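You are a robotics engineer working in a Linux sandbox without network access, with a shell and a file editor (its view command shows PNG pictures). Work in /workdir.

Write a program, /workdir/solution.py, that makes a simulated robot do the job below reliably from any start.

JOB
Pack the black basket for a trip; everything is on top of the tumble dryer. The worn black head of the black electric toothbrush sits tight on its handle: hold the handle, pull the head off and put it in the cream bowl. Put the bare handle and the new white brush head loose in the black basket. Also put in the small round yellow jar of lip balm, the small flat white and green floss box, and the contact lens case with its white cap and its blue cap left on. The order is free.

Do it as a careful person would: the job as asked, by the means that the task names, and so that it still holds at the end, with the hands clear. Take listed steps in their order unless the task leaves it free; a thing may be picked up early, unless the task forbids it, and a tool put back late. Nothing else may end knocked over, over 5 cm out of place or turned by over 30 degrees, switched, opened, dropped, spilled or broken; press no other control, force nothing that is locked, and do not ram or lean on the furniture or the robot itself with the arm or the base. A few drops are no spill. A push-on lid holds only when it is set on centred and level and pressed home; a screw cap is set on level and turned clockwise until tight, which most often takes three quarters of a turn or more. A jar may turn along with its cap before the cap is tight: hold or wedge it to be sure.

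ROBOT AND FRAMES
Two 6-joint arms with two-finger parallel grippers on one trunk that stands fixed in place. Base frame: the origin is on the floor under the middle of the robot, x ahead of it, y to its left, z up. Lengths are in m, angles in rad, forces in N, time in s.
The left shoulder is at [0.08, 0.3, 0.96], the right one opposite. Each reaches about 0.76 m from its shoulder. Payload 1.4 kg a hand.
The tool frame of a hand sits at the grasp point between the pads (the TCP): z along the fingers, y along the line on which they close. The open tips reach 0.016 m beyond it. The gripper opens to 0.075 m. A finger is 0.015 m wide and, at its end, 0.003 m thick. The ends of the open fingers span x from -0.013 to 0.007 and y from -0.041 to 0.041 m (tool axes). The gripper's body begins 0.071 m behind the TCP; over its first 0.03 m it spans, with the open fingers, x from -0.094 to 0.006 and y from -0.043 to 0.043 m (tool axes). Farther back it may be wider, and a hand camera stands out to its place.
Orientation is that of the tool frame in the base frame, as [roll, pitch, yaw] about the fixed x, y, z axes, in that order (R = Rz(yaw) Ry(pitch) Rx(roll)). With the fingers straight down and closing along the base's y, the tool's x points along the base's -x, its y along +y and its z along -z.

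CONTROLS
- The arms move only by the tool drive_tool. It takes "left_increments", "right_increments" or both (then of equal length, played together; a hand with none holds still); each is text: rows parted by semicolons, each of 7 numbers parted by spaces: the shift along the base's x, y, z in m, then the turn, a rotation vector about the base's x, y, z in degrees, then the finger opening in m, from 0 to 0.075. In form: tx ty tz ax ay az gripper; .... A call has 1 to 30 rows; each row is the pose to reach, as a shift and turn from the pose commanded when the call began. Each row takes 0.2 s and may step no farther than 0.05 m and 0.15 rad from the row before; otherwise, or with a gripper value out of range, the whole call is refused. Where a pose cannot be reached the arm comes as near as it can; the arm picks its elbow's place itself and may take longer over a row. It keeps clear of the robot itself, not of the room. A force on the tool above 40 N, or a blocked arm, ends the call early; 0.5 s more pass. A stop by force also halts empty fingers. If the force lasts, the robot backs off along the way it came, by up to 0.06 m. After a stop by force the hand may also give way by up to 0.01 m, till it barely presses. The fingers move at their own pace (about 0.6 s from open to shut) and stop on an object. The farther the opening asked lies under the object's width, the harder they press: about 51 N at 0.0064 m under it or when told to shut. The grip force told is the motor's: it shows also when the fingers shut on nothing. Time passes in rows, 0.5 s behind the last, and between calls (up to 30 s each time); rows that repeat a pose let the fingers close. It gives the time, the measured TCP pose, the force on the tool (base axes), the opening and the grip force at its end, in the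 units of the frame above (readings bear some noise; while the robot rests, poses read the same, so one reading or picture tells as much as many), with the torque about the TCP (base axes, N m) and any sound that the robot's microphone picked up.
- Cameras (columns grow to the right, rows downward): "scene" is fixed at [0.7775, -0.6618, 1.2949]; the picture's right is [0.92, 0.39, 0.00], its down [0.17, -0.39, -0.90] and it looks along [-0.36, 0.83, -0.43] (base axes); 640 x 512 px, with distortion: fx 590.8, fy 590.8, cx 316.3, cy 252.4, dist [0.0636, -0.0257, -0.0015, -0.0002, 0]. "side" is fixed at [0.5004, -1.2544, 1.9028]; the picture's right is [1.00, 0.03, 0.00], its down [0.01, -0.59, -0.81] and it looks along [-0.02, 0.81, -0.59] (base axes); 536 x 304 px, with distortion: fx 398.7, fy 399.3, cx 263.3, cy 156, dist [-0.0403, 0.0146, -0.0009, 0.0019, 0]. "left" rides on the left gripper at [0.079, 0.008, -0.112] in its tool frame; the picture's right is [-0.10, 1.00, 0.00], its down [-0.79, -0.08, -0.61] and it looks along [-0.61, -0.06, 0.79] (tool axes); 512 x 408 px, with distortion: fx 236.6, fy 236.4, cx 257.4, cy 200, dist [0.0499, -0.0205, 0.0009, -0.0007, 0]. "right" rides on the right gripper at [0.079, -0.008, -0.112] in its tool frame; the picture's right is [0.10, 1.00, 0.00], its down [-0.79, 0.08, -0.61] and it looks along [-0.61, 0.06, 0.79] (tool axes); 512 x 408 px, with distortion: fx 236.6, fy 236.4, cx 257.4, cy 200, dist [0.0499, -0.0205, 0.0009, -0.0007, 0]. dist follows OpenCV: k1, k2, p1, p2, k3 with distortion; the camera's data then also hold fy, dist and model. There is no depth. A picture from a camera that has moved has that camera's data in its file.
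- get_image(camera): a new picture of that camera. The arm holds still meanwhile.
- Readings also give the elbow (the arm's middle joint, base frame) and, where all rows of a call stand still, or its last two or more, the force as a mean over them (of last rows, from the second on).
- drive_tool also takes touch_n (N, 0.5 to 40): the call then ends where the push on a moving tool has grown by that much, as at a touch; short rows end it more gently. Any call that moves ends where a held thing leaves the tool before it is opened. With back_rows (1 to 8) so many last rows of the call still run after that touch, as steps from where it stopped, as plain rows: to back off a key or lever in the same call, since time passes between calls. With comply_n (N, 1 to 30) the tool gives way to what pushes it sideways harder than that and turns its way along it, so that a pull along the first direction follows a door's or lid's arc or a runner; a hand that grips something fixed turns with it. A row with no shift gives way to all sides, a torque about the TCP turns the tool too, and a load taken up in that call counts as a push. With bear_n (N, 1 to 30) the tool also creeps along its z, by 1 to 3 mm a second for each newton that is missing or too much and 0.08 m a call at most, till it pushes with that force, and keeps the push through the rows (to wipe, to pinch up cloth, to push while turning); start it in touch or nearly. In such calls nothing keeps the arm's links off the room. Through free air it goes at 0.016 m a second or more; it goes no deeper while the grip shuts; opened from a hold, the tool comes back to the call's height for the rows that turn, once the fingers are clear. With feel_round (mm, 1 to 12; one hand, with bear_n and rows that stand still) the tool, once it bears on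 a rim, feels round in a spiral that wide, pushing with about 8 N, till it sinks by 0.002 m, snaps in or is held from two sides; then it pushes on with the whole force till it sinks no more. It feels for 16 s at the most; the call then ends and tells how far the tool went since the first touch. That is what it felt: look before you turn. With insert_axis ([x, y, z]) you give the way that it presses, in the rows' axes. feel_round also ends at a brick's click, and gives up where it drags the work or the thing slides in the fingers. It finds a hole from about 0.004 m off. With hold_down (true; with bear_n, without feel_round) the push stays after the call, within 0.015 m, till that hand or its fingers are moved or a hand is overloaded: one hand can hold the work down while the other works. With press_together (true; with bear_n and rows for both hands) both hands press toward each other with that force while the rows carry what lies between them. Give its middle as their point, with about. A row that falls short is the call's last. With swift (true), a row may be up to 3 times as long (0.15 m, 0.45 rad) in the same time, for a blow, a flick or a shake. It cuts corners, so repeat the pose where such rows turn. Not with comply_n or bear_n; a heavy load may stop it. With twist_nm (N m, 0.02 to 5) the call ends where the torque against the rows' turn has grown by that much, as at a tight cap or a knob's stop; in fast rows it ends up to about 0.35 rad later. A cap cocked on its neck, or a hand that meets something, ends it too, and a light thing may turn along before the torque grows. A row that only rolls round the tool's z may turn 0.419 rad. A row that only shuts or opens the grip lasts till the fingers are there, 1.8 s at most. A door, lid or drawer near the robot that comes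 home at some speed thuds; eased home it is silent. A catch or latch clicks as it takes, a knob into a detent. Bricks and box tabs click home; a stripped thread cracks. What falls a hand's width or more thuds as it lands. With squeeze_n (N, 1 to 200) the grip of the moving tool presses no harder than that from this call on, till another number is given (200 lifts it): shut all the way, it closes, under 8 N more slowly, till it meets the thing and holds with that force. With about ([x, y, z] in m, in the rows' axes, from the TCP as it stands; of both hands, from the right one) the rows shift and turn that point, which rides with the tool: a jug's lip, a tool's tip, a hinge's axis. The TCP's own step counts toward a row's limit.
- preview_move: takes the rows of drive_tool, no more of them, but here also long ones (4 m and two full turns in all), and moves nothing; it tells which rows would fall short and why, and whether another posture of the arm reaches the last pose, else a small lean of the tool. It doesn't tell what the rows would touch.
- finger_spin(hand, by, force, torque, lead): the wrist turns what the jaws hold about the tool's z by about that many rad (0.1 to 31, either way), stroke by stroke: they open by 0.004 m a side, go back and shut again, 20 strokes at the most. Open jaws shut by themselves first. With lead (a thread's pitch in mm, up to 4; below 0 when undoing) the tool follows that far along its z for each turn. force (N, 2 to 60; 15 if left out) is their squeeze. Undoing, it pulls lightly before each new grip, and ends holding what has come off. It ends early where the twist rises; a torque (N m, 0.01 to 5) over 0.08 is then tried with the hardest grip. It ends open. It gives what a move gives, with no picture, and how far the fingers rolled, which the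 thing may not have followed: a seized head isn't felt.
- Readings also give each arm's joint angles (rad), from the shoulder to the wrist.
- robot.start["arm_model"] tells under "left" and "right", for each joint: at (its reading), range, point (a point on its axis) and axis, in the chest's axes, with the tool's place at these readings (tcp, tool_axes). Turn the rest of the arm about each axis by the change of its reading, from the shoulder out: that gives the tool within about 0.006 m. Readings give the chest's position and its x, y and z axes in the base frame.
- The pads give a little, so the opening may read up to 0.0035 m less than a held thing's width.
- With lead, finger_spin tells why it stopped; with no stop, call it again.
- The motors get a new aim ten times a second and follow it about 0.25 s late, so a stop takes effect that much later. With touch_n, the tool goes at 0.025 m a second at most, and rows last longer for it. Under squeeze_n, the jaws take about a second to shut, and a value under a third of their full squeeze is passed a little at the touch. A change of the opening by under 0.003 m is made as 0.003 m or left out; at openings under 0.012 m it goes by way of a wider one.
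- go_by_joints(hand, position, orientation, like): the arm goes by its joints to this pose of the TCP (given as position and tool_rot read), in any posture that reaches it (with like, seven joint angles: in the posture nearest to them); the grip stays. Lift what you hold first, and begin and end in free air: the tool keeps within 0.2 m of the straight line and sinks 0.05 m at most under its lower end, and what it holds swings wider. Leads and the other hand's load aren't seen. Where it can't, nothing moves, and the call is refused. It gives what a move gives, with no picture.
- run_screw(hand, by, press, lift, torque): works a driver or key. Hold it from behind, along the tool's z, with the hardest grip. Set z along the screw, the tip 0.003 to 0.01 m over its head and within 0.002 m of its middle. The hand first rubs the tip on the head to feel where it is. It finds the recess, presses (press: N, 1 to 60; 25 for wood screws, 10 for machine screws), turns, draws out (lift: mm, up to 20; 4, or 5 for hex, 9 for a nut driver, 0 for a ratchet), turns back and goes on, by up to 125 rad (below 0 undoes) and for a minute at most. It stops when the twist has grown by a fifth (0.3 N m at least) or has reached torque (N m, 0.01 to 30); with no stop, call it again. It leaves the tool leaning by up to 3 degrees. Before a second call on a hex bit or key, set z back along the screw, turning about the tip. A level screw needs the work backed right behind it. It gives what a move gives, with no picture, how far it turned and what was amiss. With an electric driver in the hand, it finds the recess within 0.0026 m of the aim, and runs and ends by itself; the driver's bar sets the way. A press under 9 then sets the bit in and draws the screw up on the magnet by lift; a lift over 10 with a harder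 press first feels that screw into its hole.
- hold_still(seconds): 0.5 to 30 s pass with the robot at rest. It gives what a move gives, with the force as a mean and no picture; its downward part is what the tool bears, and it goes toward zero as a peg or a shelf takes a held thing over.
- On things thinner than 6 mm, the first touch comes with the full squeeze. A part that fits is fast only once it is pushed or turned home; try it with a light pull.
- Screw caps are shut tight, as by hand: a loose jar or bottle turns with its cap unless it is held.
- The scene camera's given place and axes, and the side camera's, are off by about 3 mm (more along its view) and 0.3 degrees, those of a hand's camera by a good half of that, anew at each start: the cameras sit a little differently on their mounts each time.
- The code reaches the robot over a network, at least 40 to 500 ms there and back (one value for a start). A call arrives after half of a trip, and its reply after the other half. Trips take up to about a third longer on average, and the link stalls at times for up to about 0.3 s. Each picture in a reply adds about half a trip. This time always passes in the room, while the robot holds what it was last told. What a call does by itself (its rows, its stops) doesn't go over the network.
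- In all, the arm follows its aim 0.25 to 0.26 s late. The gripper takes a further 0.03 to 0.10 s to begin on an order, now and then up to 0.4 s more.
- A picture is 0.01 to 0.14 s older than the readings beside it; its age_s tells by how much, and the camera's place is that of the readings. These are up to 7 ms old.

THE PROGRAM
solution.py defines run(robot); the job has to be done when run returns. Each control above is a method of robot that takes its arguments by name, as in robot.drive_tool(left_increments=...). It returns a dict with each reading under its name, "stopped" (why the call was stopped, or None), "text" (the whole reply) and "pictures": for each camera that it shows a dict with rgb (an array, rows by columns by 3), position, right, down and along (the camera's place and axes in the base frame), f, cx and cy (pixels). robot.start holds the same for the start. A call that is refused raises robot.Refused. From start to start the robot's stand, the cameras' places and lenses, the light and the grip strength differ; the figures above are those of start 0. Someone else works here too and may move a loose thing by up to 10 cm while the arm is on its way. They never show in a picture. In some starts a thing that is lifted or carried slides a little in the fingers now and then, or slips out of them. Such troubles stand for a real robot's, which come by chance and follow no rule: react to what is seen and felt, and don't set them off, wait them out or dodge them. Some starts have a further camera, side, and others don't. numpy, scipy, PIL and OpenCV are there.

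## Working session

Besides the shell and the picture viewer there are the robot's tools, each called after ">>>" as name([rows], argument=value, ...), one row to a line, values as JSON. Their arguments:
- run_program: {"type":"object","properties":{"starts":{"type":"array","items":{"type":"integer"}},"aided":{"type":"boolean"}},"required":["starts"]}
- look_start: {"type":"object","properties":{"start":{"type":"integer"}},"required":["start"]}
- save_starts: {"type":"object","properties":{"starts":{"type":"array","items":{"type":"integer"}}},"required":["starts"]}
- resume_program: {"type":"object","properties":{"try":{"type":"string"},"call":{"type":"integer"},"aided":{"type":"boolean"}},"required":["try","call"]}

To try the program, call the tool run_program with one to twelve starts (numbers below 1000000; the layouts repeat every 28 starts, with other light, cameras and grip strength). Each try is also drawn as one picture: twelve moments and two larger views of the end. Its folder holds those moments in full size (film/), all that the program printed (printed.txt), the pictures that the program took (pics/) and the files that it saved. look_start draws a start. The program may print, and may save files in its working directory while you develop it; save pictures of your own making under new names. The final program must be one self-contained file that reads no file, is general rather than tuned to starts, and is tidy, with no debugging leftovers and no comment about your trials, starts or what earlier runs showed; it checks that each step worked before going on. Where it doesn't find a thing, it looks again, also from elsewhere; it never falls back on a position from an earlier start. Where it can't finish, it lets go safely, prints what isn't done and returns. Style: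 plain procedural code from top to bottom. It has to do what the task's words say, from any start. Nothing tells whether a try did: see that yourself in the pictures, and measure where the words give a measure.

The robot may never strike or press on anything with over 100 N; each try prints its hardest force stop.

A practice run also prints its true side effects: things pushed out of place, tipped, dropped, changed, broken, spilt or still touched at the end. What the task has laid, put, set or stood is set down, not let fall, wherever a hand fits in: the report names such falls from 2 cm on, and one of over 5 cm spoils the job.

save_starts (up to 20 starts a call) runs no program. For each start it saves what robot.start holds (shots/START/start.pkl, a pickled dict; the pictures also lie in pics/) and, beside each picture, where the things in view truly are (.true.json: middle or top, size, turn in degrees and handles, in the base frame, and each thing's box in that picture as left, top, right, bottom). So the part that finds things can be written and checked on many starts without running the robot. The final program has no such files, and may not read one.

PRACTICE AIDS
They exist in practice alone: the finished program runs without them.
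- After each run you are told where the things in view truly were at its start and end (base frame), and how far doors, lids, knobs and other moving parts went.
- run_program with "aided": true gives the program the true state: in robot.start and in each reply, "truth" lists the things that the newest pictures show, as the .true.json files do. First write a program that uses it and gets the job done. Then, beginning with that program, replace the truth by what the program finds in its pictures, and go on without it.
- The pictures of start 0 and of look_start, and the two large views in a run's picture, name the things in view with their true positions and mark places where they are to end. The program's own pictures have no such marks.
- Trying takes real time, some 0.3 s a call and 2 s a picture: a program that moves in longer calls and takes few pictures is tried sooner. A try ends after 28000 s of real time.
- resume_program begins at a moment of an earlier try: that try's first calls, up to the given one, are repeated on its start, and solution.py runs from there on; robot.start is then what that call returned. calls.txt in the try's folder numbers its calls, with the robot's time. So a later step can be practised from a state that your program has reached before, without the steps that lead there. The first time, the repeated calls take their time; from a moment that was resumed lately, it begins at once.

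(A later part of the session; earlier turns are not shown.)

```bash
cd /workdir && cat src/1_geometry.py src/2_vision.py
```

```text
"""Pack the black basket and put the toothbrush's worn head in the cream bowl.

Things are found by fitting their outlines to the hand cameras' pictures. The
basket's outline also tells how far each arm's joints lie from their readings.
Poses are 4 x 4 matrices in the base frame; lengths are in m, angles in rad.
"""
import cv2
import numpy as np
from scipy.spatial import cKDTree
from scipy.spatial.transform import Rotation

HANDS = ("left", "right")
DEG = np.pi / 180
JOINTS = [0, 1, 3, 4, 5, 6]
APPLIANCE_HEIGHT = 0.85
WORK_X = (0.28, 0.82)
WORK_Y = (-0.42, 0.50)
FULL_OPEN = 0.075
ROW_STEP = 0.025
LONG_STEP = 0.045
ROW_TURN = 0.12
FAR = 0.03
WALL = 0.003
FLOOR = 0.003
BLOCKED = 0.02
PULL = 0.16
CRAMPED = -0.09
HOPELESS = -0.3

# Where each thing goes, and the x and y aimed at in that vessel.
GOALS = {"floss": ("basket", -0.04, 0), "lip balm": ("basket", 0.058, 0.015), "lens case": ("basket", 0.01, 0),
         "new head": ("basket", -0.02, 0.022), "worn head": ("bowl", 0, 0), "handle": ("basket", 0, -0.012)}
COLOURED = ("floss", "lip balm", "lens case")

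state = {}


# ---------------------------------------------------------------- geometry

def shift(x=0.0, y=0.0, z=0.0):
    x, y, z = np.broadcast_arrays(x, y, z)
    pose = np.tile(np.eye(4), x.shape + (1, 1))
    pose[..., :3, 3] = np.stack([x, y, z], -1)
    return pose


def turn(axis, angle):
    angle = np.asarray(angle, float)
    i, j = {"x": (1, 2), "y": (2, 0), "z": (0, 1)}[axis]
    pose = np.tile(np.eye(4), angle.shape + (1, 1))
    pose[..., i, i] = pose[..., j, j] = np.cos(angle)
    pose[..., j, i] = np.sin(angle)
    pose[..., i, j] = -np.sin(angle)
    return pose


def twist(values):
    """The pose for a shift and a rotation vector."""
    values = np.asarray(values, float)
    pose = shift(values[..., 0], values[..., 1], values[..., 2])
    spins = Rotation.from_rotvec(values[..., 3:6].reshape(-1, 3).copy())
    pose[..., :3, :3] = spins.as_matrix().reshape(values.shape[:-1] + (3, 3))
    return pose


def difference(start, end):
    """Shift and rotation vector, in base axes, from one pose to another."""
    spin = Rotation.from_matrix(end[:3, :3] @ start[:3, :3].T).as_rotvec()
    return np.r_[end[:3, 3] - start[:3, 3], spin]


def displaced(pose, values):
    """The pose shifted, and turned about its own origin, in base axes."""
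    result = twist(values) @ pose
    result[..., :3, 3] = pose[..., :3, 3] + np.asarray(values)[..., :3]
    return result


def inv(pose):
    return np.linalg.inv(pose)


def moved(pose, points):
    return points @ np.swapaxes(pose[..., :3, :3], -1, -2) + pose[..., None, :3, 3]


def heading(pose):
    return np.arctan2(pose[..., 1, 0], pose[..., 0, 0])


def pointing(yaw, pitch, roll=0.0):
    """Fingers down, leaning ahead by pitch, rolled sideways, then turned by yaw."""
    return turn("z", yaw) @ turn("x", roll) @ turn("y", np.pi - np.asarray(pitch))


def combinations(*ranges):
    return [axis.ravel() for axis in np.meshgrid(*ranges, indexing="ij")]


def span(low, high, step):
    return np.arange(low, high + step / 2, step)


# ---------------------------------------------------------------- the things

def slab(half_length, half_width, corner, z, x=0.0):
    """Points round a level rectangle with rounded corners."""
    points = []
    for quarter, (sx, sy) in enumerate([(1, 1), (-1, 1), (-1, -1), (1, -1)]):
        for angle in (quarter + np.linspace(0, 1, 7)) * np.pi / 2:
            points.append([x + sx * (half_length - corner) + corner * np.cos(angle),
                           sy * (half_width - corner) + corner * np.sin(angle), z])
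    return np.array(points)


def upright(profile, x=0.0):
    """Points of a round upright body, from pairs of height and radius."""
    return np.concatenate([slab(radius, radius, radius, z, x) for z, radius in profile])


def lying(profile, z, x=0.0):
    """Points of a round body that lies along x, from pairs of place and radius."""
    return upright(profile)[:, [2, 0, 1]] + [x, 0, z]


def patch(start, end, half_width, z):
    """A grid of points on a level rectangle."""
    return np.transpose(combinations(np.linspace(start, end, 8), np.linspace(-half_width, half_width, 9), [z]))


def in_layers(lower, upper, count):
    return np.concatenate([lower + share * (upper - lower) for share in np.linspace(0, 1, count)])


HANDLE_AXIS = 0.015
HEAD_AXIS = 0.006
HEAD_ON_HANDLE = -0.116
HANDLE = [(-0.075, 0.0056), (-0.0706, 0.0118), (-0.045, 0.0137), (-0.01, 0.0135), (0.02, 0.0131),
          (0.0724, 0.012), (0.0754, 0.009)]
STEM = [(-0.029, 0.0031), (-0.005, 0.0041), (0.018, 0.005), (0.041, 0.006)]
TIP = [(-0.040, 0.002), (-0.038, 0.0047), (-0.034, 0.006), (-0.030, 0.0047), (-0.028, 0.002)]

# parts: convex bodies with their colours; anchor: a point in the part that the colour mark
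# picks out; size: half length, half width, corner radius, height, taper; period: the turn
# after which the thing looks the same; grips: place along x, the hand's yaw and its
# leeway in degrees, the width between the fingers and the best pitch in degrees; ends: grips
# by which a long thing can be drawn away from a wall; signs: patches that have to show a mark
# on a least share of their points; least: the least share of each colour's outline on edges.
THINGS = {
    "basket": dict(
        parts=[("black", in_layers(slab(0.0847, 0.040, 0.003, 0), slab(0.0943, 0.049, 0.005, 0.09), 2))],
        mark="jet", anchor=(0, 0, 0.045), size=(0.0945, 0.0495, 0.006, 0.09, 0.0095), period=180),
    "bowl": dict(
        parts=[("cream", upright([(0, 0.032), (0.022, 0.0423), (0.046, 0.0478)]))],
        signs=[("cream", patch(-0.025, 0.025, 0.025, 0.046), 0.65)], least=[0.6],
        mark="cream", anchor=(0, 0, 0.03), size=(0.048, 0.048, 0.048, 0.046, 0.014), period=0),
    "mug": dict(
        parts=[("teal", upright([(0, 0.0302), (0.096, 0.0338)]))],
        mark="teal", anchor=(0, 0, 0.05), size=(0.036, 0.036, 0.036, 0.097, 0), period=0),
    "lip balm": dict(
        parts=[("yellow", upright([(0.001, 0.0175), (0.026, 0.0175)]))],
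        mark="yellow", anchor=(0, 0, 0.014), size=(0.018, 0.018, 0.018, 0.026, 0), period=0,
        grips=[(0.0, 0, 180, 0.036, 25)]),
    "lens case": dict(
        parts=[("blue", upright([(0.005, 0.015), (0.016, 0.015)], 0.016)),
               ("white", upright([(0.011, 0.015), (0.016, 0.015)], -0.016))],
        least=[0.65, 0.5], mark="blue", anchor=(0.016, 0, 0.014), size=(0.031, 0.015, 0.015, 0.016, 0), period=360,
        grips=[(0.0, 0, 0, 0.028, 20), (0.0, 180, 0, 0.028, 20)]),
    "floss": dict(
        parts=[("green", np.concatenate([slab(0.004, 0.0205, 0.002, 0.0145, 0.0195),
                                         slab(0.002, 0.021, 0.002, 0.003, 0.023)])),
               ("white", slab(0.0195, 0.0195, 0.004, 0.015, -0.004))],
        signs=[("print", patch(0.003, 0.010, 0.012, 0.016), 0.0)], least=[0.65, 0.0],
        mark="green", anchor=(0.021, 0, 0.014), size=(0.025, 0.021, 0.004, 0.016, 0), period=360,
        grips=[(-0.005, 0, 0, 0.042, 20), (0.0, 180, 0, 0.042, 20),
               (0.0, 90, 0, 0.05, 20), (0.0, -90, 0, 0.05, 20)]),
    "new head": dict(
        parts=[("white", lying([(place, radius - 0.001) for place, radius in STEM], HEAD_AXIS + 0.001, -0.005))],
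        signs=[("mint", patch(-0.041, -0.027, 0.012, HEAD_AXIS), 0.06),
               ("pale", patch(-0.03, 0.025, 0.011, HEAD_AXIS), 0.8)], least=[0.68],
        mark="mint", anchor=(-0.034, 0, HEAD_AXIS), size=(0.041, 0.008, 0.006, 0.013, 0), period=360,
        grips=[(0.008, 0, 0, 0.0095, 20), (0.008, 180, 0, 0.0095, 20)]),
    "worn head": dict(
        parts=[("black", lying(STEM, HEAD_AXIS)), ("black", lying(TIP, HEAD_AXIS))],
        signs=[("mint", patch(-0.044, -0.024, 0.018, HEAD_AXIS), 0.02),
               ("light", patch(0.05, 0.062, 0.003, HEAD_AXIS), 0.3)],
        mark="mint", anchor=(-0.034, 0, HEAD_AXIS), size=(0.041, 0.008, 0.006, 0.013, 0), period=360,
        grips=[(0.008, 0, 0, 0.0095, 20), (0.008, 180, 0, 0.0095, 20)]),
    "handle": dict(
        parts=[("black", lying(HANDLE, HANDLE_AXIS))],
        signs=[("light", patch(side * 0.095, side * 0.115, 0.009, HANDLE_AXIS), 0.6) for side in (-1, 1)],
        mark="black", anchor=(0, 0, HANDLE_AXIS), size=(0.076, 0.014, 0.006, 0.028, 0), period=360,
        grips=[(0.005, 180, 0, 0.027, 20), (-0.005, 0, 0, 0.027, 20)],
        ends=[(along, way, 0, 0.026, 20) for along in (-0.06, 0.062) for way in (0, 180)]),
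    "toothbrush": dict(
        parts=[("black", lying(HANDLE, HANDLE_AXIS)),
               ("dark", lying(STEM, HANDLE_AXIS, HEAD_ON_HANDLE)),
               ("dark", lying(TIP, HANDLE_AXIS, HEAD_ON_HANDLE))],
        mark="black", anchor=(-0.04, 0, HANDLE_AXIS), size=(0.117, 0.014, 0.006, 0.028, 0), middle=-0.041,
        period=360, grips=[(-0.045, 0, 0, 0.027, 32), (0.014, 180, 0, 0.027, 32)],
        ends=[(along, way, 0, width, 20) for along, width in ((-0.135, 0.007), (-0.11, 0.01), (0.062, 0.025))
              for way in (0, 180)]),
}
# For the pull, the left hand has the toothbrush's head and the right hand its handle.
PULL_GRIPS = {"left": (-0.106, 0, 0, 0.01, 33), "right": (0.005, 180, 0, 0.027, 28)}


# ---------------------------------------------------------------- the arms

def forward(hand, angles):
    """The tool's pose at these joint angles."""
    model = state["arms"][hand]
    pose = state["chest"]
    for joint, angle in zip(JOINTS, np.moveaxis(angles, -1, 0)):
        axis, point = np.array(model["axis"][joint]), np.array(model["point"][joint])
        spin = np.multiply.outer(angle - model["at"][joint], np.r_[0, 0, 0, axis / np.linalg.norm(axis)])
        pose = pose @ twist(spin + np.r_[point, 0, 0, 0]) @ shift(*-point)
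    tool = shift(*model["tcp"])
    tool[:3, :3] = Rotation.from_matrix(np.transpose(model["tool_axes"])).as_matrix()
    return pose @ tool


def posture(hand, poses):
    """Heading, shoulder, elbow and wrist angles of the linkage, and its stretch (1 is straight)."""
    model = state["arms"][hand]
    point, axis = np.array(model["point"]), np.array(model["axis"])
    upper, fore = np.linalg.norm(point[3] - point[1]), np.linalg.norm(point[4] - point[3])
    crossing = point[6] + axis[6] * ((point[5] - point[6]) @ axis[6])
    local = inv(state["chest"]) @ poses
    wrist = moved(local, (np.array(model["tool_axes"]) @ (crossing - model["tcp"]))[None])[..., 0, :]
    yaw = np.arctan2(wrist[..., 1] - point[0, 1], wrist[..., 0] - point[0, 0])
    axes = turn("z", -yaw) @ local
    lean = np.arctan2(axes[..., 0, 2], -axes[..., 2, 2])
    side = np.arcsin(np.clip(axes[..., 1, 2], -1, 1))
    rest = turn("x", -side) @ turn("y", lean) @ axes
    roll = np.arctan2(-rest[..., 0, 1], rest[..., 1, 1])
    link = np.linalg.norm(crossing - point[4])
    out = (np.linalg.norm(wrist[..., :2] - point[0, :2], axis=-1)
           - np.linalg.norm(point[1, :2] - point[0, :2]) - link * np.sin(lean))
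    up = wrist[..., 2] - point[1, 2] + link * np.cos(lean)
    reach = np.hypot(out, up)
    elbow = np.arccos(np.clip((reach ** 2 - upper ** 2 - fore ** 2) / (2 * upper * fore), -1, 1))
    shoulder = np.arctan2(out, up) - np.arctan2(fore * np.sin(elbow), upper + fore * np.cos(elbow))
    angles = np.stack([yaw, shoulder, elbow, np.pi - lean - shoulder - elbow, side, roll], -1)
    return angles, reach / (upper + fore)


def inverse(hand, poses):
    """Joint angles for tool poses, and how much room the arm has left there (below 0: none)."""
    model = state["arms"][hand]
    axis, limits = np.array(model["axis"]), np.array(model["range"])[JOINTS]
    home = np.array(model["at"])[JOINTS]
    signs = np.sign([axis[0, 2], axis[1, 1], axis[3, 1], axis[4, 1], axis[5, 0], axis[6, 2]])
    linkage, stretch = posture(hand, poses)
    angles = home + signs * (linkage - posture(hand, forward(hand, home))[0])
    read = angles - joint_errors(hand)
    room = np.minimum(read - limits[:, 0], limits[:, 1] - read).min(-1) - 0.06
    return angles, np.minimum(room, (0.982 - stretch) * 5)


def arm_slice(hand):
    return slice(0, 6) if hand == "left" else slice(6, 12)


def joint_errors(hand):
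    return state["estimate"][arm_slice(hand)]


def read_pose(hand):
    pose = shift(*state["reading"][hand + "_position"])
    pose[:3, :3] = Rotation.from_euler("xyz", state["reading"][hand + "_tool_rot"]).as_matrix()
    return pose


def read_angles(hand):
    return np.array(state["reading"][hand + "_joint angles"])[JOINTS]


def correction(hand, angles, errors):
    """Takes a pose that rides on the hand from where it is read to where it is."""
    return forward(hand, angles + errors) @ inv(forward(hand, angles))


def tool_pose(hand):
    return correction(hand, read_angles(hand), joint_errors(hand)) @ read_pose(hand)


def finger_gap(hand):
    return state["reading"][hand + "_finger_gap"]


def top():
    """Height of the dryer's top."""
    return state["estimate"][12]


def on_top(x, y, yaw):
    return shift(x, y, top()) @ turn("z", yaw)


def begin(robot):
    """Sets up what is known at the start.

    The estimate holds six joint errors for each arm, the top's height and the basket's x, y and yaw.
    """
    start = robot.start
    chest = shift(*start["chest position"])
    chest[:3, :3] = np.transpose(start["chest axes"])
    state.clear()
    state.update(robot=robot, reading=start, arms=start["arm_model"], chest=chest,
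                 estimate=np.r_[np.zeros(12), APPLIANCE_HEIGHT, 0, 0, 0],
                 spread=np.diag(np.r_[np.zeros(12), 0.004, 1, 1, 1] ** 2),
                 places={}, held={}, packed={}, commanded={}, gaps={}, widths={}, lost={},
                 resting=["mug", "bowl", "lip balm", "floss", "lens case", "toothbrush", "new head"])
    for hand in HANDS:
        angles = read_angles(hand)
        tool = forward(hand, angles)
        lever = np.transpose([difference(tool, forward(hand, angles + 1e-4 * unit))[:3] / 1e-4
                              for unit in np.eye(6)])
        certainty = np.eye(6) / (3.5 * DEG) ** 2 + lever.T @ lever / 0.004 ** 2
        state["spread"][arm_slice(hand), arm_slice(hand)] = inv(certainty)
        state["commanded"][hand] = read_pose(hand)
        state["gaps"][hand] = FULL_OPEN


# ---------------------------------------------------------------- seeing

FINGER_TIP = np.array([(0.009, 0, 0.013), (0.009, 0.002, 0.013), (-0.001, 0, 0.013),
                       (0.009, 0.008, -0.019), (-0.03, 0, -0.019), (0.009, 0, -0.019)])
FINGER_ROOT = np.array([(0.009, 0.008, -0.019), (-0.03, 0, -0.019), (0.009, 0, -0.019),
                        (0.009, 0.024, -0.053), (0.008, 0.024, -0.072), (0.008, 0, -0.072),
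                        (-0.06, 0, -0.045), (-0.06, 0.024, -0.075)])
PALM = np.array(combinations([-0.094, 0.009], [-0.05, 0.05], [-0.064, -0.13])).T
WRIST = np.array(combinations([-0.13, -0.01], [-0.04, 0.04], [-0.1, -0.28])).T
STALK = np.array(combinations([-0.02, 0.097], [-0.02, 0.02], [-0.095, -0.13])).T


def hand_bodies(gap):
    fingers = [(body + [0, gap / 2, 0]) * [1, side, 1] for body in (FINGER_TIP, FINGER_ROOT) for side in (-1, 1)]
< truncated lines 340-411 >
...  view["marks"] = dict(
        jet=light < 0.26,
        black=light < 0.45,
        yellow=(red - blue > 0.4) & (green - blue > 0.2),
        blue=(blue - red > 0.6) & (blue - green > 0.35),
        green=(green - red > 0.25) & (green > blue - 0.03),
        teal=(green - red > 0.1) & (blue - red > 0.1) & (np.abs(blue - green) < 0.15),
        mint=(green - red > 0.07) & (green - blue > 0.03) & (light > 0.25),
        print=(green - red > 0.035) & (light > 0.25),
        pale=light > 0.3,
        light=light > 0.45,
        cream=(red - blue > 0.06) & (red - blue < 0.45) & (light > 0.3))
    view["light"] = light
    view["hidden"] = hidden
    return view


def colour_maps(view, name, hidden):
    return {colour: np.where(hidden, np.nan, view["colours"][colour]).astype(np.float32)
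            for colour, _ in THINGS[name]["parts"]}


def outline(view, name, relative, spacing):
    """Points along a thing's outline (in its own frame), with outward normals in the picture and colours."""
    hulls = []
    for colour, body in THINGS[name]["parts"]:
        points = ahead(moved(relative, body))
        if len(points) > 2:
            flat = points[:, :2] / points[:, 2:] * view["lens"]["f"]
            order = cv2.convexHull(flat.astype(np.float32), returnPoints=False)[:, 0]
            edges = np.roll(flat[order], -1, 0) - flat[order]
            lengths = np.linalg.norm(edges, axis=1) + 1e-9
            hulls.append((colour, points[order], flat[order], lengths, edges[:, ::-1] * [1, -1] / lengths[:, None]))
    spots, normals, colours = [np.zeros((0, 3))], [np.zeros((0, 2))], []
    for index, (colour, points, flat, lengths, outward) in enumerate(hulls):
        ends = np.r_[0, np.cumsum(lengths)]
        along = np.arange(spacing / 2, ends[-1], spacing)
        edge = np.searchsorted(ends, along) - 1
        share = ((along - ends[edge]) / lengths[edge])[:, None]
        first, second = points[edge], np.roll(points, -1, 0)[edge]
        share = share / second[:, 2:] / (share / second[:, 2:] + (1 - share) / first[:, 2:])
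        spot = first + share * (second - first)
        seen = spot[:, :2] / spot[:, 2:] * view["lens"]["f"]
        keep = np.abs(seen).max(1) < 0.8 * view["shape"][1]
        for other, (_, _, corners, _, sides) in enumerate(hulls):
            if other != index:
                keep &= (seen @ sides.T - (corners * sides).sum(1)).max(1) > 1
        spots.append(spot[keep])
        normals.append(outward[edge][keep])
        colours += [colour] * keep.sum()
    return moved(inv(relative), np.concatenate(spots)), np.concatenate(normals), np.array(colours, str)


def match_edges(view, maps, name, relative, reach):
    """For each outline point, the strongest edge of its colour within reach pixels (NaN if none)."""
    points, normals, colours = outline(view, name, relative, 3)
    spots = pixels(view, moved(relative, points))
    steps = span(-reach - 1.5, reach + 1.5, 0.5)
    profiles = np.full((len(points), len(steps)), np.nan)
    for colour, image in maps.items():
        mine = colours == colour
        profiles[mine] = sample(image, spots[mine, None] + normals[mine, None] * steps[:, None])
    drops = profiles[:, :-4] - profiles[:, 4:]
    if name == "bowl":
        shading = sample(view["colours"]["white"], spots[:, None] + normals[:, None] * steps[:, None])
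        drops += 0.4 * np.minimum(np.abs(shading[:, :-4] - shading[:, 4:]), 2.5)
    visible = np.isfinite(drops[:, drops.shape[1] // 2])
    drops = np.nan_to_num(drops, nan=-1)
    peaks = (drops[:, 1:-1] >= drops[:, :-2]) & (drops[:, 1:-1] >= drops[:, 2:]) & (drops[:, 2:] > 0) & (drops[:, :-2] > 0)
    nearness = 1 - 0.4 * np.abs(steps[3:-3]) / reach
    best = (drops[:, 1:-1] * peaks * nearness).argmax(1)
    before, peak, after = (drops[np.arange(len(best)), best + k] for k in range(3))
    offset = steps[3:-3][best] + 0.25 * (before - after) / np.minimum(before - 2 * peak + after, -1e-6)
    offset[~visible | (peak < 0.35) | ~peaks[np.arange(len(best)), best]] = np.nan
    return points, normals, colours, spots + normals * offset[:, None], visible


def fit_outline(view, maps, name, relative_of, prior, spread, start, reaches):
    """Fits the values that relative_of turns into the thing's pose in the camera's frame.

    Gives the values, their spread and, for each colour, the share of the visible outline that lies on
    edges and the share of the outline that is visible. One more value takes up the swelling by blur.
    """
    prior, values = np.r_[prior, 0.3], np.r_[start, 0.3]
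    certainty = np.diag(np.r_[np.zeros(len(start)), 1 / 0.5 ** 2])
    certainty[:-1, :-1] = inv(spread)
    for reach in reaches:
        points, normals, colours, edges, visible = match_edges(view, maps, name, relative_of(values[:-1]), reach)
        found = np.isfinite(edges[:, 0])

        def misses(guess):
            spots = pixels(view, moved(relative_of(guess[:-1]), points[found]))
            return ((spots - edges[found]) * normals[found]).sum(1) - guess[-1]

        miss = misses(values)
        slopes = np.transpose([(misses(values + 1e-5 * unit) - miss) / 1e-5 for unit in np.eye(len(values))])
        for _ in range(4):
            weights = np.where(colours[found] == "white", 0.1, 0.3) / (1 + (miss / max(0.8, reach / 3)) ** 2)
            normal = slopes.T @ (weights[:, None] * slopes) + certainty
            step = np.linalg.solve(normal, slopes.T @ (weights * miss) + certainty @ (values - prior))
            values, miss = values - step, miss - slopes @ step
    good = np.zeros(len(found), bool)
    good[found] = np.abs(miss) < np.where(np.isin(colours[found], ["white", "cream"]), 2.5, 1.6)
    parts = [colours == colour for colour in maps]
    quality = np.array([good[part].sum() / max(6, visible[part].sum()) for part in parts])
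    shown = np.array([visible[part].sum() / max(1, part.sum()) for part in parts])
    return values[:-1], inv(normal)[:-1, :-1], quality, shown


def signs_of(view, name, relative, hidden, unseen):
    """For each of a thing's signs, how far the share of its patch that shows it lies over the least share."""
    shares = []
    for mark, points, least in THINGS[name].get("signs", []):
        image = np.where(hidden, np.nan, view["marks"][mark]).astype(np.float32)
        values = sample(image, pixels(view, moved(relative, points)))
        values = values[np.isfinite(values)]
        shares.append(values.mean() - least if len(values) > len(points) / 2 else unseen)
    return np.array(shares + [0])


def sight_range(name):
    return 0.55 if THINGS[name]["size"][3] > 0.04 else 0.4


def guesses(view, maps, name, hidden, near):
    """The most likely x, y and yaw of a thing that rests on the top, best first."""
    thing = THINGS[name]
    step = 0.008 if thing["size"][3] > 0.04 else 0.003
    anchor = np.array(thing["anchor"], float)
    xs, ys = span(*WORK_X, step), span(*WORK_Y, step)
    grid = np.transpose(combinations(xs, ys, [top() + anchor[2]]))
    taken = hidden.copy()
    for other, pose in state["places"].items():
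        if other in view["seen"] and other != name:
            taken |= footprint(view, [thing_points(other)], pose, 5)
    mark = (view["marks"][thing["mark"]] & ~taken).astype(np.float32)
    seeds = sample(mark, pixels(view, moved(inv(view["camera"]), grid))) > 0.5
    if thing["mark"] == "mint":
        seeds = cv2.dilate(seeds.reshape(len(xs), -1).astype(np.uint8), np.ones((5, 5), np.uint8)).ravel() > 0
    if near is not None:
        seeds &= np.linalg.norm(grid - moved(near, anchor[None]), axis=1) < 0.03
    grid = grid[seeds & (np.linalg.norm(grid - view["camera"][:3, 3], axis=1) < sight_range(name))]
    cells = np.unique(np.floor(grid[:, :2] / 0.06), axis=0, return_inverse=True)[1].ravel()
    yaws = np.arange(0, max(thing["period"], 1), 20) * DEG
    if near is not None and thing["period"] and thing["size"][0] > 0.05:
        yaws = heading(near) + np.array([-20, 0, 20]) * DEG
    fine = np.array([-8, -4, 0, 4, 8] if thing["period"] else [0]) * DEG
    weights = {colour: 0.4 if colour == "white" else 1 for colour in maps}
    results = []
    for cell in np.unique(cells):
        spots = grid[cells == cell]
        for yaw in yaws:
            relative = inv(view["camera"]) @ shift(*spots.mean(0)) @ turn("z", yaw) @ shift(*-anchor)
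            extent = view["lens"]["f"] * thing["size"][0] / max(relative[2, 3], 0.05)
            points, normals, colours = outline(view, name, relative, max(extent / 9, 2))
            if len(points) < 12:
                continue
            outward = np.c_[normals, np.zeros(len(normals))] @ relative[:3, :3] * step
            x, spin = combinations(np.arange(len(spots)), yaw + fine)
            poses = shift(*spots[x].T) @ turn("z", spin) @ shift(*-anchor)
            relatives = (inv(view["camera"]) @ poses).astype(np.float32)
            scores = 0
            for colour, image in maps.items():
                mine = colours == colour
                inner, outer = (sample(image, pixels(view, moved(relatives, probes.astype(np.float32))))
                                for probes in (points[mine] - outward[mine], points[mine] + outward[mine]))
                contrast = np.nan_to_num(np.clip(inner - outer, -1, 1), nan=0.2).sum(1) / max(mine.sum(), 1)
                scores = scores + contrast * weights[colour]
            best = scores.argmax()
            results.append((scores[best] / sum(weights.values()), *poses[best, :2, 3], spin[best]))
    chosen = []
    for score, *place in sorted(results, reverse=True):
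        distinct = all(np.abs(np.subtract(place, other) / [0.01, 0.01, 0.3]).max() > 1 for other in chosen)
        if score > 0.25 and distinct and len(chosen) < 6:
            chosen.append(np.array(place))
    return chosen


def out_of_sight(view, name):
    """Pixels that tell nothing about a thing on the top: the hands, their loads and the vessels."""
    hidden = view["hidden"].copy()
    for hand, (load, pose) in state["held"].items():
        hidden |= footprint(view, [body for _, body in THINGS[load]["parts"]], tool_pose(hand) @ pose, 8)
    if name != "basket" and "basket" in state["places"]:
        hidden |= footprint(view, [THINGS["basket"]["parts"][0][1]], state["places"]["basket"], 3)
    if name in ("worn head", "new head") and "worn head" in state["packed"]:
        hidden |= footprint(view, [upright([(0, 0.035), (0.046, 0.055), (0.065, 0.055)])], state["places"]["bowl"], 3)
    return hidden


def in_sight(view, name, pose):
    """The share of a thing at this pose that the picture would show."""
    points = moved(inv(view["camera"]) @ pose, thing_points(name))
    if points[:, 2].min() < 0.03 or np.linalg.norm(points.mean(0)) > sight_range(name):
        return 0.0
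    return np.mean(sample((~out_of_sight(view, name)).astype(np.float32), pixels(view, points)) > 0.5)


def spot(view, name, near=None):
    """The pose of a thing that rests on the top, or None if this picture does not show it there."""
    hidden = out_of_sight(view, name)
    maps = colour_maps(view, name, hidden)
    to_camera = inv(view["camera"])
    spread = np.diag([0.006, 0.006, 0.15 if THINGS[name]["period"] else 1e-3]) ** 2
    starts = guesses(view, maps, name, hidden, near)
    if near is not None:
        starts.insert(0, np.r_[near[:2, 3], heading(near)])
    least = THINGS[name].get("least", 0.65)
    best, best_score = None, 0
    for start in starts:
        place, _, quality, visible = fit_outline(view, maps, name, lambda values: to_camera @ on_top(*values),
                                                 start, spread, start, (7, 5, 4, 3, 3))
        signs = signs_of(view, name, to_camera @ on_top(*place), hidden, -1 if near is None else 0)
        score = (quality * (0.7 + 0.3 * visible)).mean() + 0.5 * np.minimum(signs, 0.4).sum()
        state.setdefault("trace", []).append((name, place, quality, visible, signs, score))  #D
        shown = visible.min() > 0.55 if near is None else visible[0] > 0.25 and visible.min() > 0.1
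        sound = shown and (quality >= least).all() and signs.min() >= 0
        if sound and score > best_score + 0.02:
            best, best_score = on_top(*place), score
    return best


def shows_inside(view, name):
    """Whether a thing's colour shows in the opening of its vessel, where that colour tells it apart."""
    if name not in COLOURED + ("worn head",) or GOALS[name][0] not in view["seen"]:
        return False
    vessel = GOALS[name][0]
    length, width, corner, height, _ = THINGS[vessel]["size"]
    rim = slab(length - 0.006, width - 0.006, max(corner - 0.006, 0), height)
    opening = footprint(view, [rim], state["places"][vessel], 0) & ~view["hidden"]
    return (view["marks"]["jet" if name == "worn head" else THINGS[name]["mark"]] & opening).sum() >= 12


def sight_basket(view):
    """Updates the basket's place and the joint errors from the basket's outline; tells if it showed."""
    hand = view["name"]
    hidden = out_of_sight(view, "basket")
    maps = colour_maps(view, "basket", hidden)
    angles, tool = read_angles(hand), read_pose(hand)
    lens_on_tool = inv(tool) @ view["read"]

    def relative_of(values):
        camera = correction(hand, angles, values[arm_slice(hand)]) @ tool @ twist(values[16:]) @ lens_on_tool
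        return inv(camera) @ shift(*values[13:15], values[12]) @ turn("z", values[15])

    def attempt(place, loose, reaches):
        prior = np.r_[state["estimate"][:13], place, np.zeros(6)]
        spread = np.diag(np.r_[np.zeros(16), [0.0013] * 3, [0.004] * 3] ** 2)
        spread[:16, :16] = state["spread"] + np.diag(np.r_[[0.0015] * 12, 0, 0.0007, 0.0007, 0.004] ** 2)
        if loose:
            spread[13:16, :] = spread[:, 13:16] = 0
            spread[13:16, 13:16] = np.diag([0.05, 0.05, 0.5]) ** 2
        values, after, [quality], [visible] = fit_outline(view, maps, "basket", relative_of, prior, spread, prior, reaches)
        surprise = (values - prior) @ np.linalg.solve(spread, values - prior)
        state.setdefault("trace", []).append(("basket", values[13:16], quality, visible, surprise, loose))  #D
        if quality < 0.65 or visible < (0.4 if loose else 0.25) or surprise > 35:
            return False
        state["estimate"], state["spread"] = values[:16], after[:16, :16]
        state["places"]["basket"] = on_top(*values[13:16])
        view["camera"] = correction(hand, angles, joint_errors(hand)) @ view["read"]
        return True

    unsure = np.sqrt(np.trace(state["spread"][arm_slice(hand), arm_slice(hand)])) > 4.5 * DEG
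    wide = (24, 16, 12, 8, 5, 3, 3)
    if "basket" in state["places"]:
        if any(attempt(state["estimate"][13:], False, wide[first:]) for first in ([0] if unsure else [3, 1])):
            return True
    return any(attempt(place, True, wide) for place in guesses(view, maps, "basket", hidden, None)[:2])
```

```bash
cd /workdir && sed -n 12,90p src/2_vision.py; cat src/3_motion.py
```

```text
def hand_bodies(gap):
    fingers = [(body + [0, gap / 2, 0]) * [1, side, 1] for body in (FINGER_TIP, FINGER_ROOT) for side in (-1, 1)]
    return fingers + [PALM]


def pixels(view, points):
    """Where points, given in the camera's frame, lie in the picture."""
    lens = view["lens"]
    k1, k2, p1, p2, k3 = lens["dist"]
    depth = np.maximum(points[..., 2], 1e-3)
    x, y = np.clip(points[..., 0] / depth, -6, 6), np.clip(points[..., 1] / depth, -6, 6)
    r2 = np.minimum(x * x + y * y, 2.2)
    radial = 1 + r2 * (k1 + r2 * (k2 + r2 * k3))
    return np.stack([lens["f"] * (x * radial + 2 * p1 * x * y + p2 * (r2 + 2 * x * x)) + lens["cx"],
                     lens["fy"] * (y * radial + p1 * (r2 + 2 * y * y) + 2 * p2 * x * y) + lens["cy"]], -1)


def ahead(points):
    """The corners of a convex body, cut off just before the camera."""
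    front, back = points[points[:, 2] >= 0.02], points[points[:, 2] < 0.02]
    share = (front[:, None, 2:] - 0.02) / (front[:, None, 2:] - back[None, :, 2:])
    return np.concatenate([front, (front[:, None] + share * (back[None] - front[:, None])).reshape(-1, 3)])


def footprint(view, bodies, pose, margin):
    """The pixels that convex bodies at this pose cover."""
    mask = np.zeros(view["shape"], np.uint8)
    for body in bodies:
        points = ahead(moved(inv(view["camera"]) @ pose, body))
        if len(points) > 2:
            corners = np.round(pixels(view, points)).astype(np.int32)
            cv2.fillConvexPoly(mask, cv2.convexHull(corners), 1)
    return cv2.dilate(mask, cv2.getStructuringElement(cv2.MORPH_ELLIPSE, (2 * margin + 1,) * 2)) > 0


def sample(image, spots):
    """Values of a picture between its pixels; NaN outside it."""
    flat = spots.reshape(-1, 2).astype(np.float32)
    padded = np.pad(flat, ((0, 1024 - len(flat) % 1024), (0, 0))).reshape(-1, 1024, 2)
    values = cv2.remap(image, padded, None, cv2.INTER_LINEAR, borderValue=np.nan)
    return values.ravel()[:len(flat)].reshape(spots.shape[:-1])


def make_view(camera, picture):
    """Turns a picture into colour maps that do not depend on the light, with the hands masked out."""
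    read = shift(*picture["position"])
    read[:3, :3] = Rotation.from_matrix(np.transpose([picture[key] for key in ("right", "down", "along")])).as_matrix()
    rgb = cv2.GaussianBlur(np.asarray(picture["rgb"], np.float32), (0, 0), 0.7)
    view = dict(name=camera, seen=[], lens=picture, shape=rgb.shape[:2], read=read, camera=read)
    if camera in HANDS:
        view["camera"] = correction(camera, read_angles(camera), joint_errors(camera)) @ read
    hidden = np.zeros(view["shape"], bool)
    for hand in HANDS:
        bodies = hand_bodies(finger_gap(hand)) + ([] if hand == camera else [WRIST, STALK])
        hidden |= footprint(view, bodies, tool_pose(hand), 4 if hand == camera else 7)
    grey = rgb.mean(2)
    white = np.percentile(grey[~hidden], 80)
    surface = rgb[~hidden & (grey > 0.55 * white) & (rgb.max(2) < 248)]
    tint = np.median(surface / surface.mean(1, keepdims=True), 0) if len(surface) > 200 else np.ones(3)
    red, green, blue = np.moveaxis(rgb / tint.astype(np.float32), 2, 0)
    level = 0.5 * cv2.GaussianBlur(grey, (0, 0), 4) + 0.2 * white
    light = grey / white
    view["colours"] = dict(
        black=-np.log(np.minimum(light, 0.7) + 0.05) / 0.5,
        white=np.log(np.maximum(light, 0.15)) / 0.05,
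        yellow=(red - blue) / level / 0.25,
        blue=(blue - red) / level / 0.25,
        green=(green - red) / level / 0.12,
        teal=((green + blue) / 2 - red) / level / 0.07,
        cream=cv2.GaussianBlur(red - blue, (0, 0), 0.8) / level / 0.045)
    view["colours"]["dark"] = view["colours"]["black"]
    smooth = cv2.GaussianBlur(rgb / tint.astype(np.float32), (0, 0), 0.8)
    red, green, blue = np.moveaxis(smooth / (smooth.mean(2, keepdims=True) + 0.05 * white), 2, 0)
    view["marks"] = dict(
        jet=light < 0.26,
        black=light < 0.45,
        yellow=(red - blue > 0.4) & (green - blue > 0.2),
        blue=(blue - red > 0.6) & (blue - green > 0.35),
# ---------------------------------------------------------------- keeping clear

def shell(layers, spacing):
    """Points on a body whose layers are given as z, lowest x, highest x, lowest y and highest y."""
    points = []
    for lower, upper in zip(layers, layers[1:]):
        for z, x0, x1, y0, y1 in np.linspace(lower, upper, int((lower[0] - upper[0]) / spacing) + 2):
            corners = np.array([(x0, y0, z), (x1, y0, z), (x1, y1, z), (x0, y1, z), (x0, y0, z)])
            for start, end in zip(corners, corners[1:]):
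                points.append(np.linspace(start, end, int(np.linalg.norm(end - start) / spacing) + 1, endpoint=False))
    return np.unique(np.concatenate(points).round(5), axis=0)


FINGER = shell([(0.016, -0.008, 0.007, 0, 0.003), (-0.05, -0.07, 0.008, 0, 0.025),
                (-0.071, -0.08, 0.008, 0, 0.025)], 0.011)
HOUSING = np.concatenate([
    shell([(-0.071, -0.094, 0.006, -0.043, 0.043), (-0.1, -0.094, 0.006, -0.043, 0.043)], 0.016),
    shell([(-0.13, -0.11, 0.0, -0.05, 0.05), (-0.23, -0.11, 0.0, -0.05, 0.05)], 0.04),
    shell([(-0.105, 0.0, 0.06, -0.008, 0.008), (-0.12, 0.0, 0.06, -0.008, 0.008)], 0.017),
    shell([(-0.098, 0.06, 0.1, -0.022, 0.022), (-0.135, 0.06, 0.1, -0.022, 0.022)], 0.015)])


def hand_points(gap):
    finger = FINGER + [0, gap / 2, 0]
    return np.concatenate([finger, finger * [1, -1, 1], HOUSING])


def thing_points(name):
    """Points on the box round a thing, with its rounded corners."""
    length, width, corner, height, _ = THINGS[name]["size"]
    ring = slab(length, width, corner, 0, THINGS[name].get("middle", 0))[::3]
    ring = np.concatenate([np.linspace(start, end, int(np.linalg.norm(end - start) / 0.015) + 1, endpoint=False)
                           for start, end in zip(ring, np.roll(ring, -1, 0))])
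    return np.concatenate([ring, ring + [0, 0, height]])


def distance_to(name, pose, points, kind="solid"):
    """How far points are from a thing: as a "solid", from a "hollow" vessel's walls or from their "inside" alone."""
    length, width, corner, height, taper = THINGS[name]["size"]
    x, y, z = np.moveaxis(moved(inv(pose).astype(np.float32), points), -1, 0)
    x, y = np.abs(x - THINGS[name].get("middle", 0)) - length + corner, np.abs(y) - width + corner
    side = np.hypot(np.maximum(x, 0), np.maximum(y, 0)) + np.minimum(np.maximum(x, y), 0) - corner
    if taper:
        inner = -side - WALL - taper * np.clip(1 - z / height, 0, 1)
        side = dict(solid=side - 0.004, hollow=np.maximum(side - 0.004, inner), inside=inner)[kind]
    return np.hypot(np.maximum(side, 0), np.maximum(z - height, 0)) + np.minimum(np.maximum(side, z - height), 0)


def clearance(poses, points, things, kind="solid"):
    """For each pose, how far the points that ride on it stay from these things (FAR at the most)."""
    cloud = moved(poses.astype(np.float32), points.astype(np.float32))
    least = np.full(cloud.shape[:-1], FAR, np.float32)
    for name, pose in things.items():
        box = moved(pose, thing_points(name))
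        low, high = box.min(0) - FAR, box.max(0) + FAR
        near = cloud[..., 2] < high[2]
        for axis in (0, 1):
            near &= (cloud[..., axis] > low[axis]) & (cloud[..., axis] < high[axis])
        least[near] = np.minimum(least[near], distance_to(name, pose, cloud[near], kind))
    return least.min(-1)


def apart(poses, points, others):
    """For each pose, how far the points that ride on it stay from other points (2 FAR at the most)."""
    return np.minimum(cKDTree(others).query(moved(poses, points), distance_upper_bound=2 * FAR)[0].min(-1), 2 * FAR)


def lowest(poses, points):
    """For each pose, how high the lowest of its points is over the top."""
    return (poses[..., 2, :3] @ points.T).min(-1) + poses[..., 2, 3] - top()


def over_top(points):
    """How far points lie inside the part of the top that things were seen to stand on."""
    near, far = state["known top"]
    return np.minimum(points[..., :2] - near, far - points[..., :2]).min(-1)


def drop_margin(name, points):
    """How far a carried thing at these points is from falling where it could not be fetched back."""
    inside = over_top(points) + 0.015
    if name not in ("worn head", "toothbrush"):
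        return inside
    local = np.abs(moved(inv(state["places"]["basket"]), points))[..., :2]
    return np.minimum(inside, (local - THINGS["basket"]["size"][:2]).max(-1) - 0.01)


def obstacles(*apart_from):
    return {name: pose for name, pose in state["places"].items() if name not in apart_from}


def load_points(hand):
    """Points of what the hand holds, in the tool's frame."""
    if hand not in state["held"]:
        return np.zeros((0, 3))
    name, pose = state["held"][hand]
    return moved(pose, thing_points(name))


def other_hand(hand):
    return HANDS[hand == "left"]


def body_of(hand):
    """Points of a hand and its load, where they are now."""
    return moved(tool_pose(hand), np.concatenate([hand_points(finger_gap(hand)), load_points(hand)]))


def best_of(merit, low, high, count=300, rounds=7):
    """The values between low and high with the highest merit, and that merit, by ever closer sampling."""
    random = np.random.default_rng(0)
    low, high = np.array(low, float), np.array(high, float)
    values = random.uniform(low, high, (6 * count, len(low)))
    merits = merit(*values.T)
    for width in 0.16 * 0.68 ** np.arange(rounds):
        kept = np.argsort(-merits)[:count // 15]
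        fresh = values[random.choice(kept, count)] + width * (high - low) * random.normal(size=(count, len(low)))
        fresh = np.clip(fresh, low, high)
        values, merits = np.concatenate([values[kept], fresh]), np.r_[merits[kept], merit(*fresh.T)]
    return values[merits.argmax()], merits.max()


def shortfall(value, wanted):
    return np.maximum(wanted - value, 0)


# ---------------------------------------------------------------- moving

def bearing(hand, poses):
    """The direction from the shoulder to these poses."""
    shoulder = moved(state["chest"], np.array(state["arms"][hand]["point"][:1]))[0]
    return np.arctan2(poses[..., 1, 3] - shoulder[1], poses[..., 0, 3] - shoulder[0])


def leaned_out(hand, poses, angles):
    """The poses with the fingers turned away from the shoulder by these angles."""
    way = bearing(hand, poses)
    zero = np.zeros(np.broadcast(way, angles).shape)
    return displaced(poses, np.stack([zero, zero, zero, angles * np.sin(way), -angles * np.cos(way), zero], -1))


def within_reach(hand, poses):
    """The poses, leaned out just as far as the arm needs it, and the room that it then has."""
    options = leaned_out(hand, poses[:, None], span(0, 50, 1.5) * DEG)
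    room = inverse(hand, options)[1]
    choice = np.minimum(room, 0).argmax(1)
    return options[np.arange(len(poses)), choice], room[np.arange(len(poses)), choice]


def between(start, end, step):
    """Poses from start (left out) to end, a row apart."""
    change = difference(start, end)
    count = int(max(np.linalg.norm(change[:3]) / step, np.linalg.norm(change[3:]) / ROW_TURN)) + 1
    return list(displaced(start, np.outer(np.arange(1, count + 1) / count, change)))


def as_read(hand, pose):
    """What the arm reads when its tool truly is at this pose."""
    return inv(correction(hand, inverse(hand, pose)[0] - joint_errors(hand), joint_errors(hand))) @ pose


def play(rows, **options):
    """Drives the hands through lists of commanded poses; tells whether they got to the end."""
    count = max(map(len, rows.values()))
    for first in range(0, count, 24):
        batch = {hand: [poses[min(row, len(poses) - 1)] for row in range(first, min(first + 24, count))]
                 for hand, poses in rows.items()}
        for hand, poses in batch.items():
            poses[:1] = between(state["commanded"][hand], poses[0], LONG_STEP)
            changes = [difference(state["commanded"][hand], pose) / np.repeat([1, DEG], 3) for pose in poses]
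            options[hand + "_increments"] = "; ".join(
                " ".join(f"{value:.5f}" for value in (*change, state["gaps"][hand])) for change in changes)
        state["reading"] = state["robot"].drive_tool(**options)
        stopped = bool(state["reading"]["stopped"])
        cut_short = stopped or "out of reach" in state["reading"]["text"]
        for hand, poses in batch.items():
            state["commanded"][hand] = read_pose(hand) if cut_short else poses[-1]
            miss = difference(state["commanded"][hand], poses[-1])
            stopped = stopped or np.linalg.norm(miss[:3]) > 0.025 or np.linalg.norm(miss[3:]) > 0.25
        if stopped:
            return False
    return True


def follow(hand, path, step=ROW_STEP, **options):
    """Moves a hand through true poses."""
    rows = [state["commanded"][hand]]
    for pose in path:
        rows += between(rows[-1], as_read(hand, pose), step)
    return play({hand: rows[1:]}, **options)


def nudge(hand, change, step=ROW_STEP, **options):
    """Shifts and turns the commanded pose of a hand."""
    start = state["commanded"][hand]
    return play({hand: between(start, displaced(start, change), step)}, **options)


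def pressing(hand):
    """How far under the hand its command lies."""
    return read_pose(hand)[2, 3] - state["commanded"][hand][2, 3]


def approach(hand, path):
    """Goes from pose to pose, making up for the soft joints each time; tells whether nothing was in the way."""
    for pose in path:
        miss = difference(read_pose(hand), as_read(hand, pose))
        if np.linalg.norm(miss[:3]) > 0.0015 and not (nudge(hand, miss, 0.012) and pressing(hand) < BLOCKED):
            return False
    return True


def set_gap(hand, gap, **options):
    state["gaps"][hand] = float(np.clip(gap, 0, FULL_OPEN))
    return play({hand: [state["commanded"][hand]] * 2}, **options)


def route(hand, goal):
    """The lowest and straightest way to the goal, up, across and down, that keeps clear; or else the clearest."""
    start = tool_pose(hand)
    ends = inverse(hand, np.array([start, goal]))[0]
    count = max(len(between(start, goal, ROW_STEP)) + 1, int(np.abs(ends[1] - ends[0]).max() / ROW_TURN) + 2)
    across = forward(hand, np.linspace(*ends, count))
    across[:, :3, 3] = np.linspace(start[:3, 3], goal[:3, 3], count)
    arc = np.sin(np.linspace(0, np.pi, count))
    load, others = load_points(hand), body_of(other_hand(hand))
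    points = np.concatenate([hand_points(max(finger_gap(hand), state["gaps"][hand])), load])
    bends = span(-0.09, 0.09, 0.045) if len(load) else [0]
    options = np.transpose(combinations(span(min(start[2, 3], goal[2, 3]), top() + 0.25, 0.015), bends, bends))
    best, best_margin = None, -np.inf
    for level, x, y in sorted(options, key=lambda option: option[0] + 0.6 * np.hypot(*option[1:])):
        raised = shift(x * arc, y * arc, shortfall(across[:, 2, 3], level)) @ across
        path = np.array([start] + between(start, raised[0], 0.02) + list(raised) + between(raised[-1], goal, 0.02))
        to_ends = np.linalg.norm(path[:, None, :2, 3] - [start[:2, 3], goal[:2, 3]], axis=-1)
        path, room = within_reach(hand, path)
        free = np.minimum(clearance(path, points, obstacles()), lowest(path, points) + 0.005)
        if len(load):
            free = np.minimum(free, drop_margin(state["held"][hand][0], moved(path, load).mean(1)) + 0.02)
        free = np.minimum(free, apart(path, points[::3], others) - 0.01)
        wanted = np.minimum(0.02, (free[[0, -1]] - 0.003 + 0.4 * to_ends).min(1))
        margin = min((free - wanted).min(), room.min() / 5 + 0.01)
        if margin > best_margin:
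            best, best_margin = path[1:], margin
        if margin >= 0:
            break
    return best, best_margin


def note_loss(hand):
    """From now on the hand's load counts as lying somewhere on the top."""
    name, pose = state["held"].pop(hand)
    state["resting"].append(name)
    state["lost"][name] = tool_pose(hand) @ pose
    log("LOST", name, tool_pose(hand))  #D


def holds(hand):
    """Whether the hand has a load that has not slipped out."""
    if hand in state["held"] and finger_gap(hand) < 0.6 * state["widths"][hand]:
        note_loss(hand)
    return hand in state["held"]


def travel(hand, goal):
    """Takes a hand to a pose in free air; tells whether it got there with all that it held.

    A hand that is held up on its way goes back to where it started.
    """
    loaded, start = holds(hand), tool_pose(hand)
    path, margin = route(hand, goal)
    log("travel", hand, len(path), "margin", margin, "top", path[:, 2, 3].max())  #D
    if margin < -0.02:
        return False
    arrived = follow(hand, path, LONG_STEP)
    if not arrived:
        set_gap(hand, state["gaps"][hand])
    if holds(hand) != loaded:
        return False
    if not arrived:
        reached = np.linalg.norm(path[:, :3, 3] - tool_pose(hand)[:3, 3], axis=1).argmin()
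        follow(hand, [*path[:reached][::-1], start])
    return arrived
```

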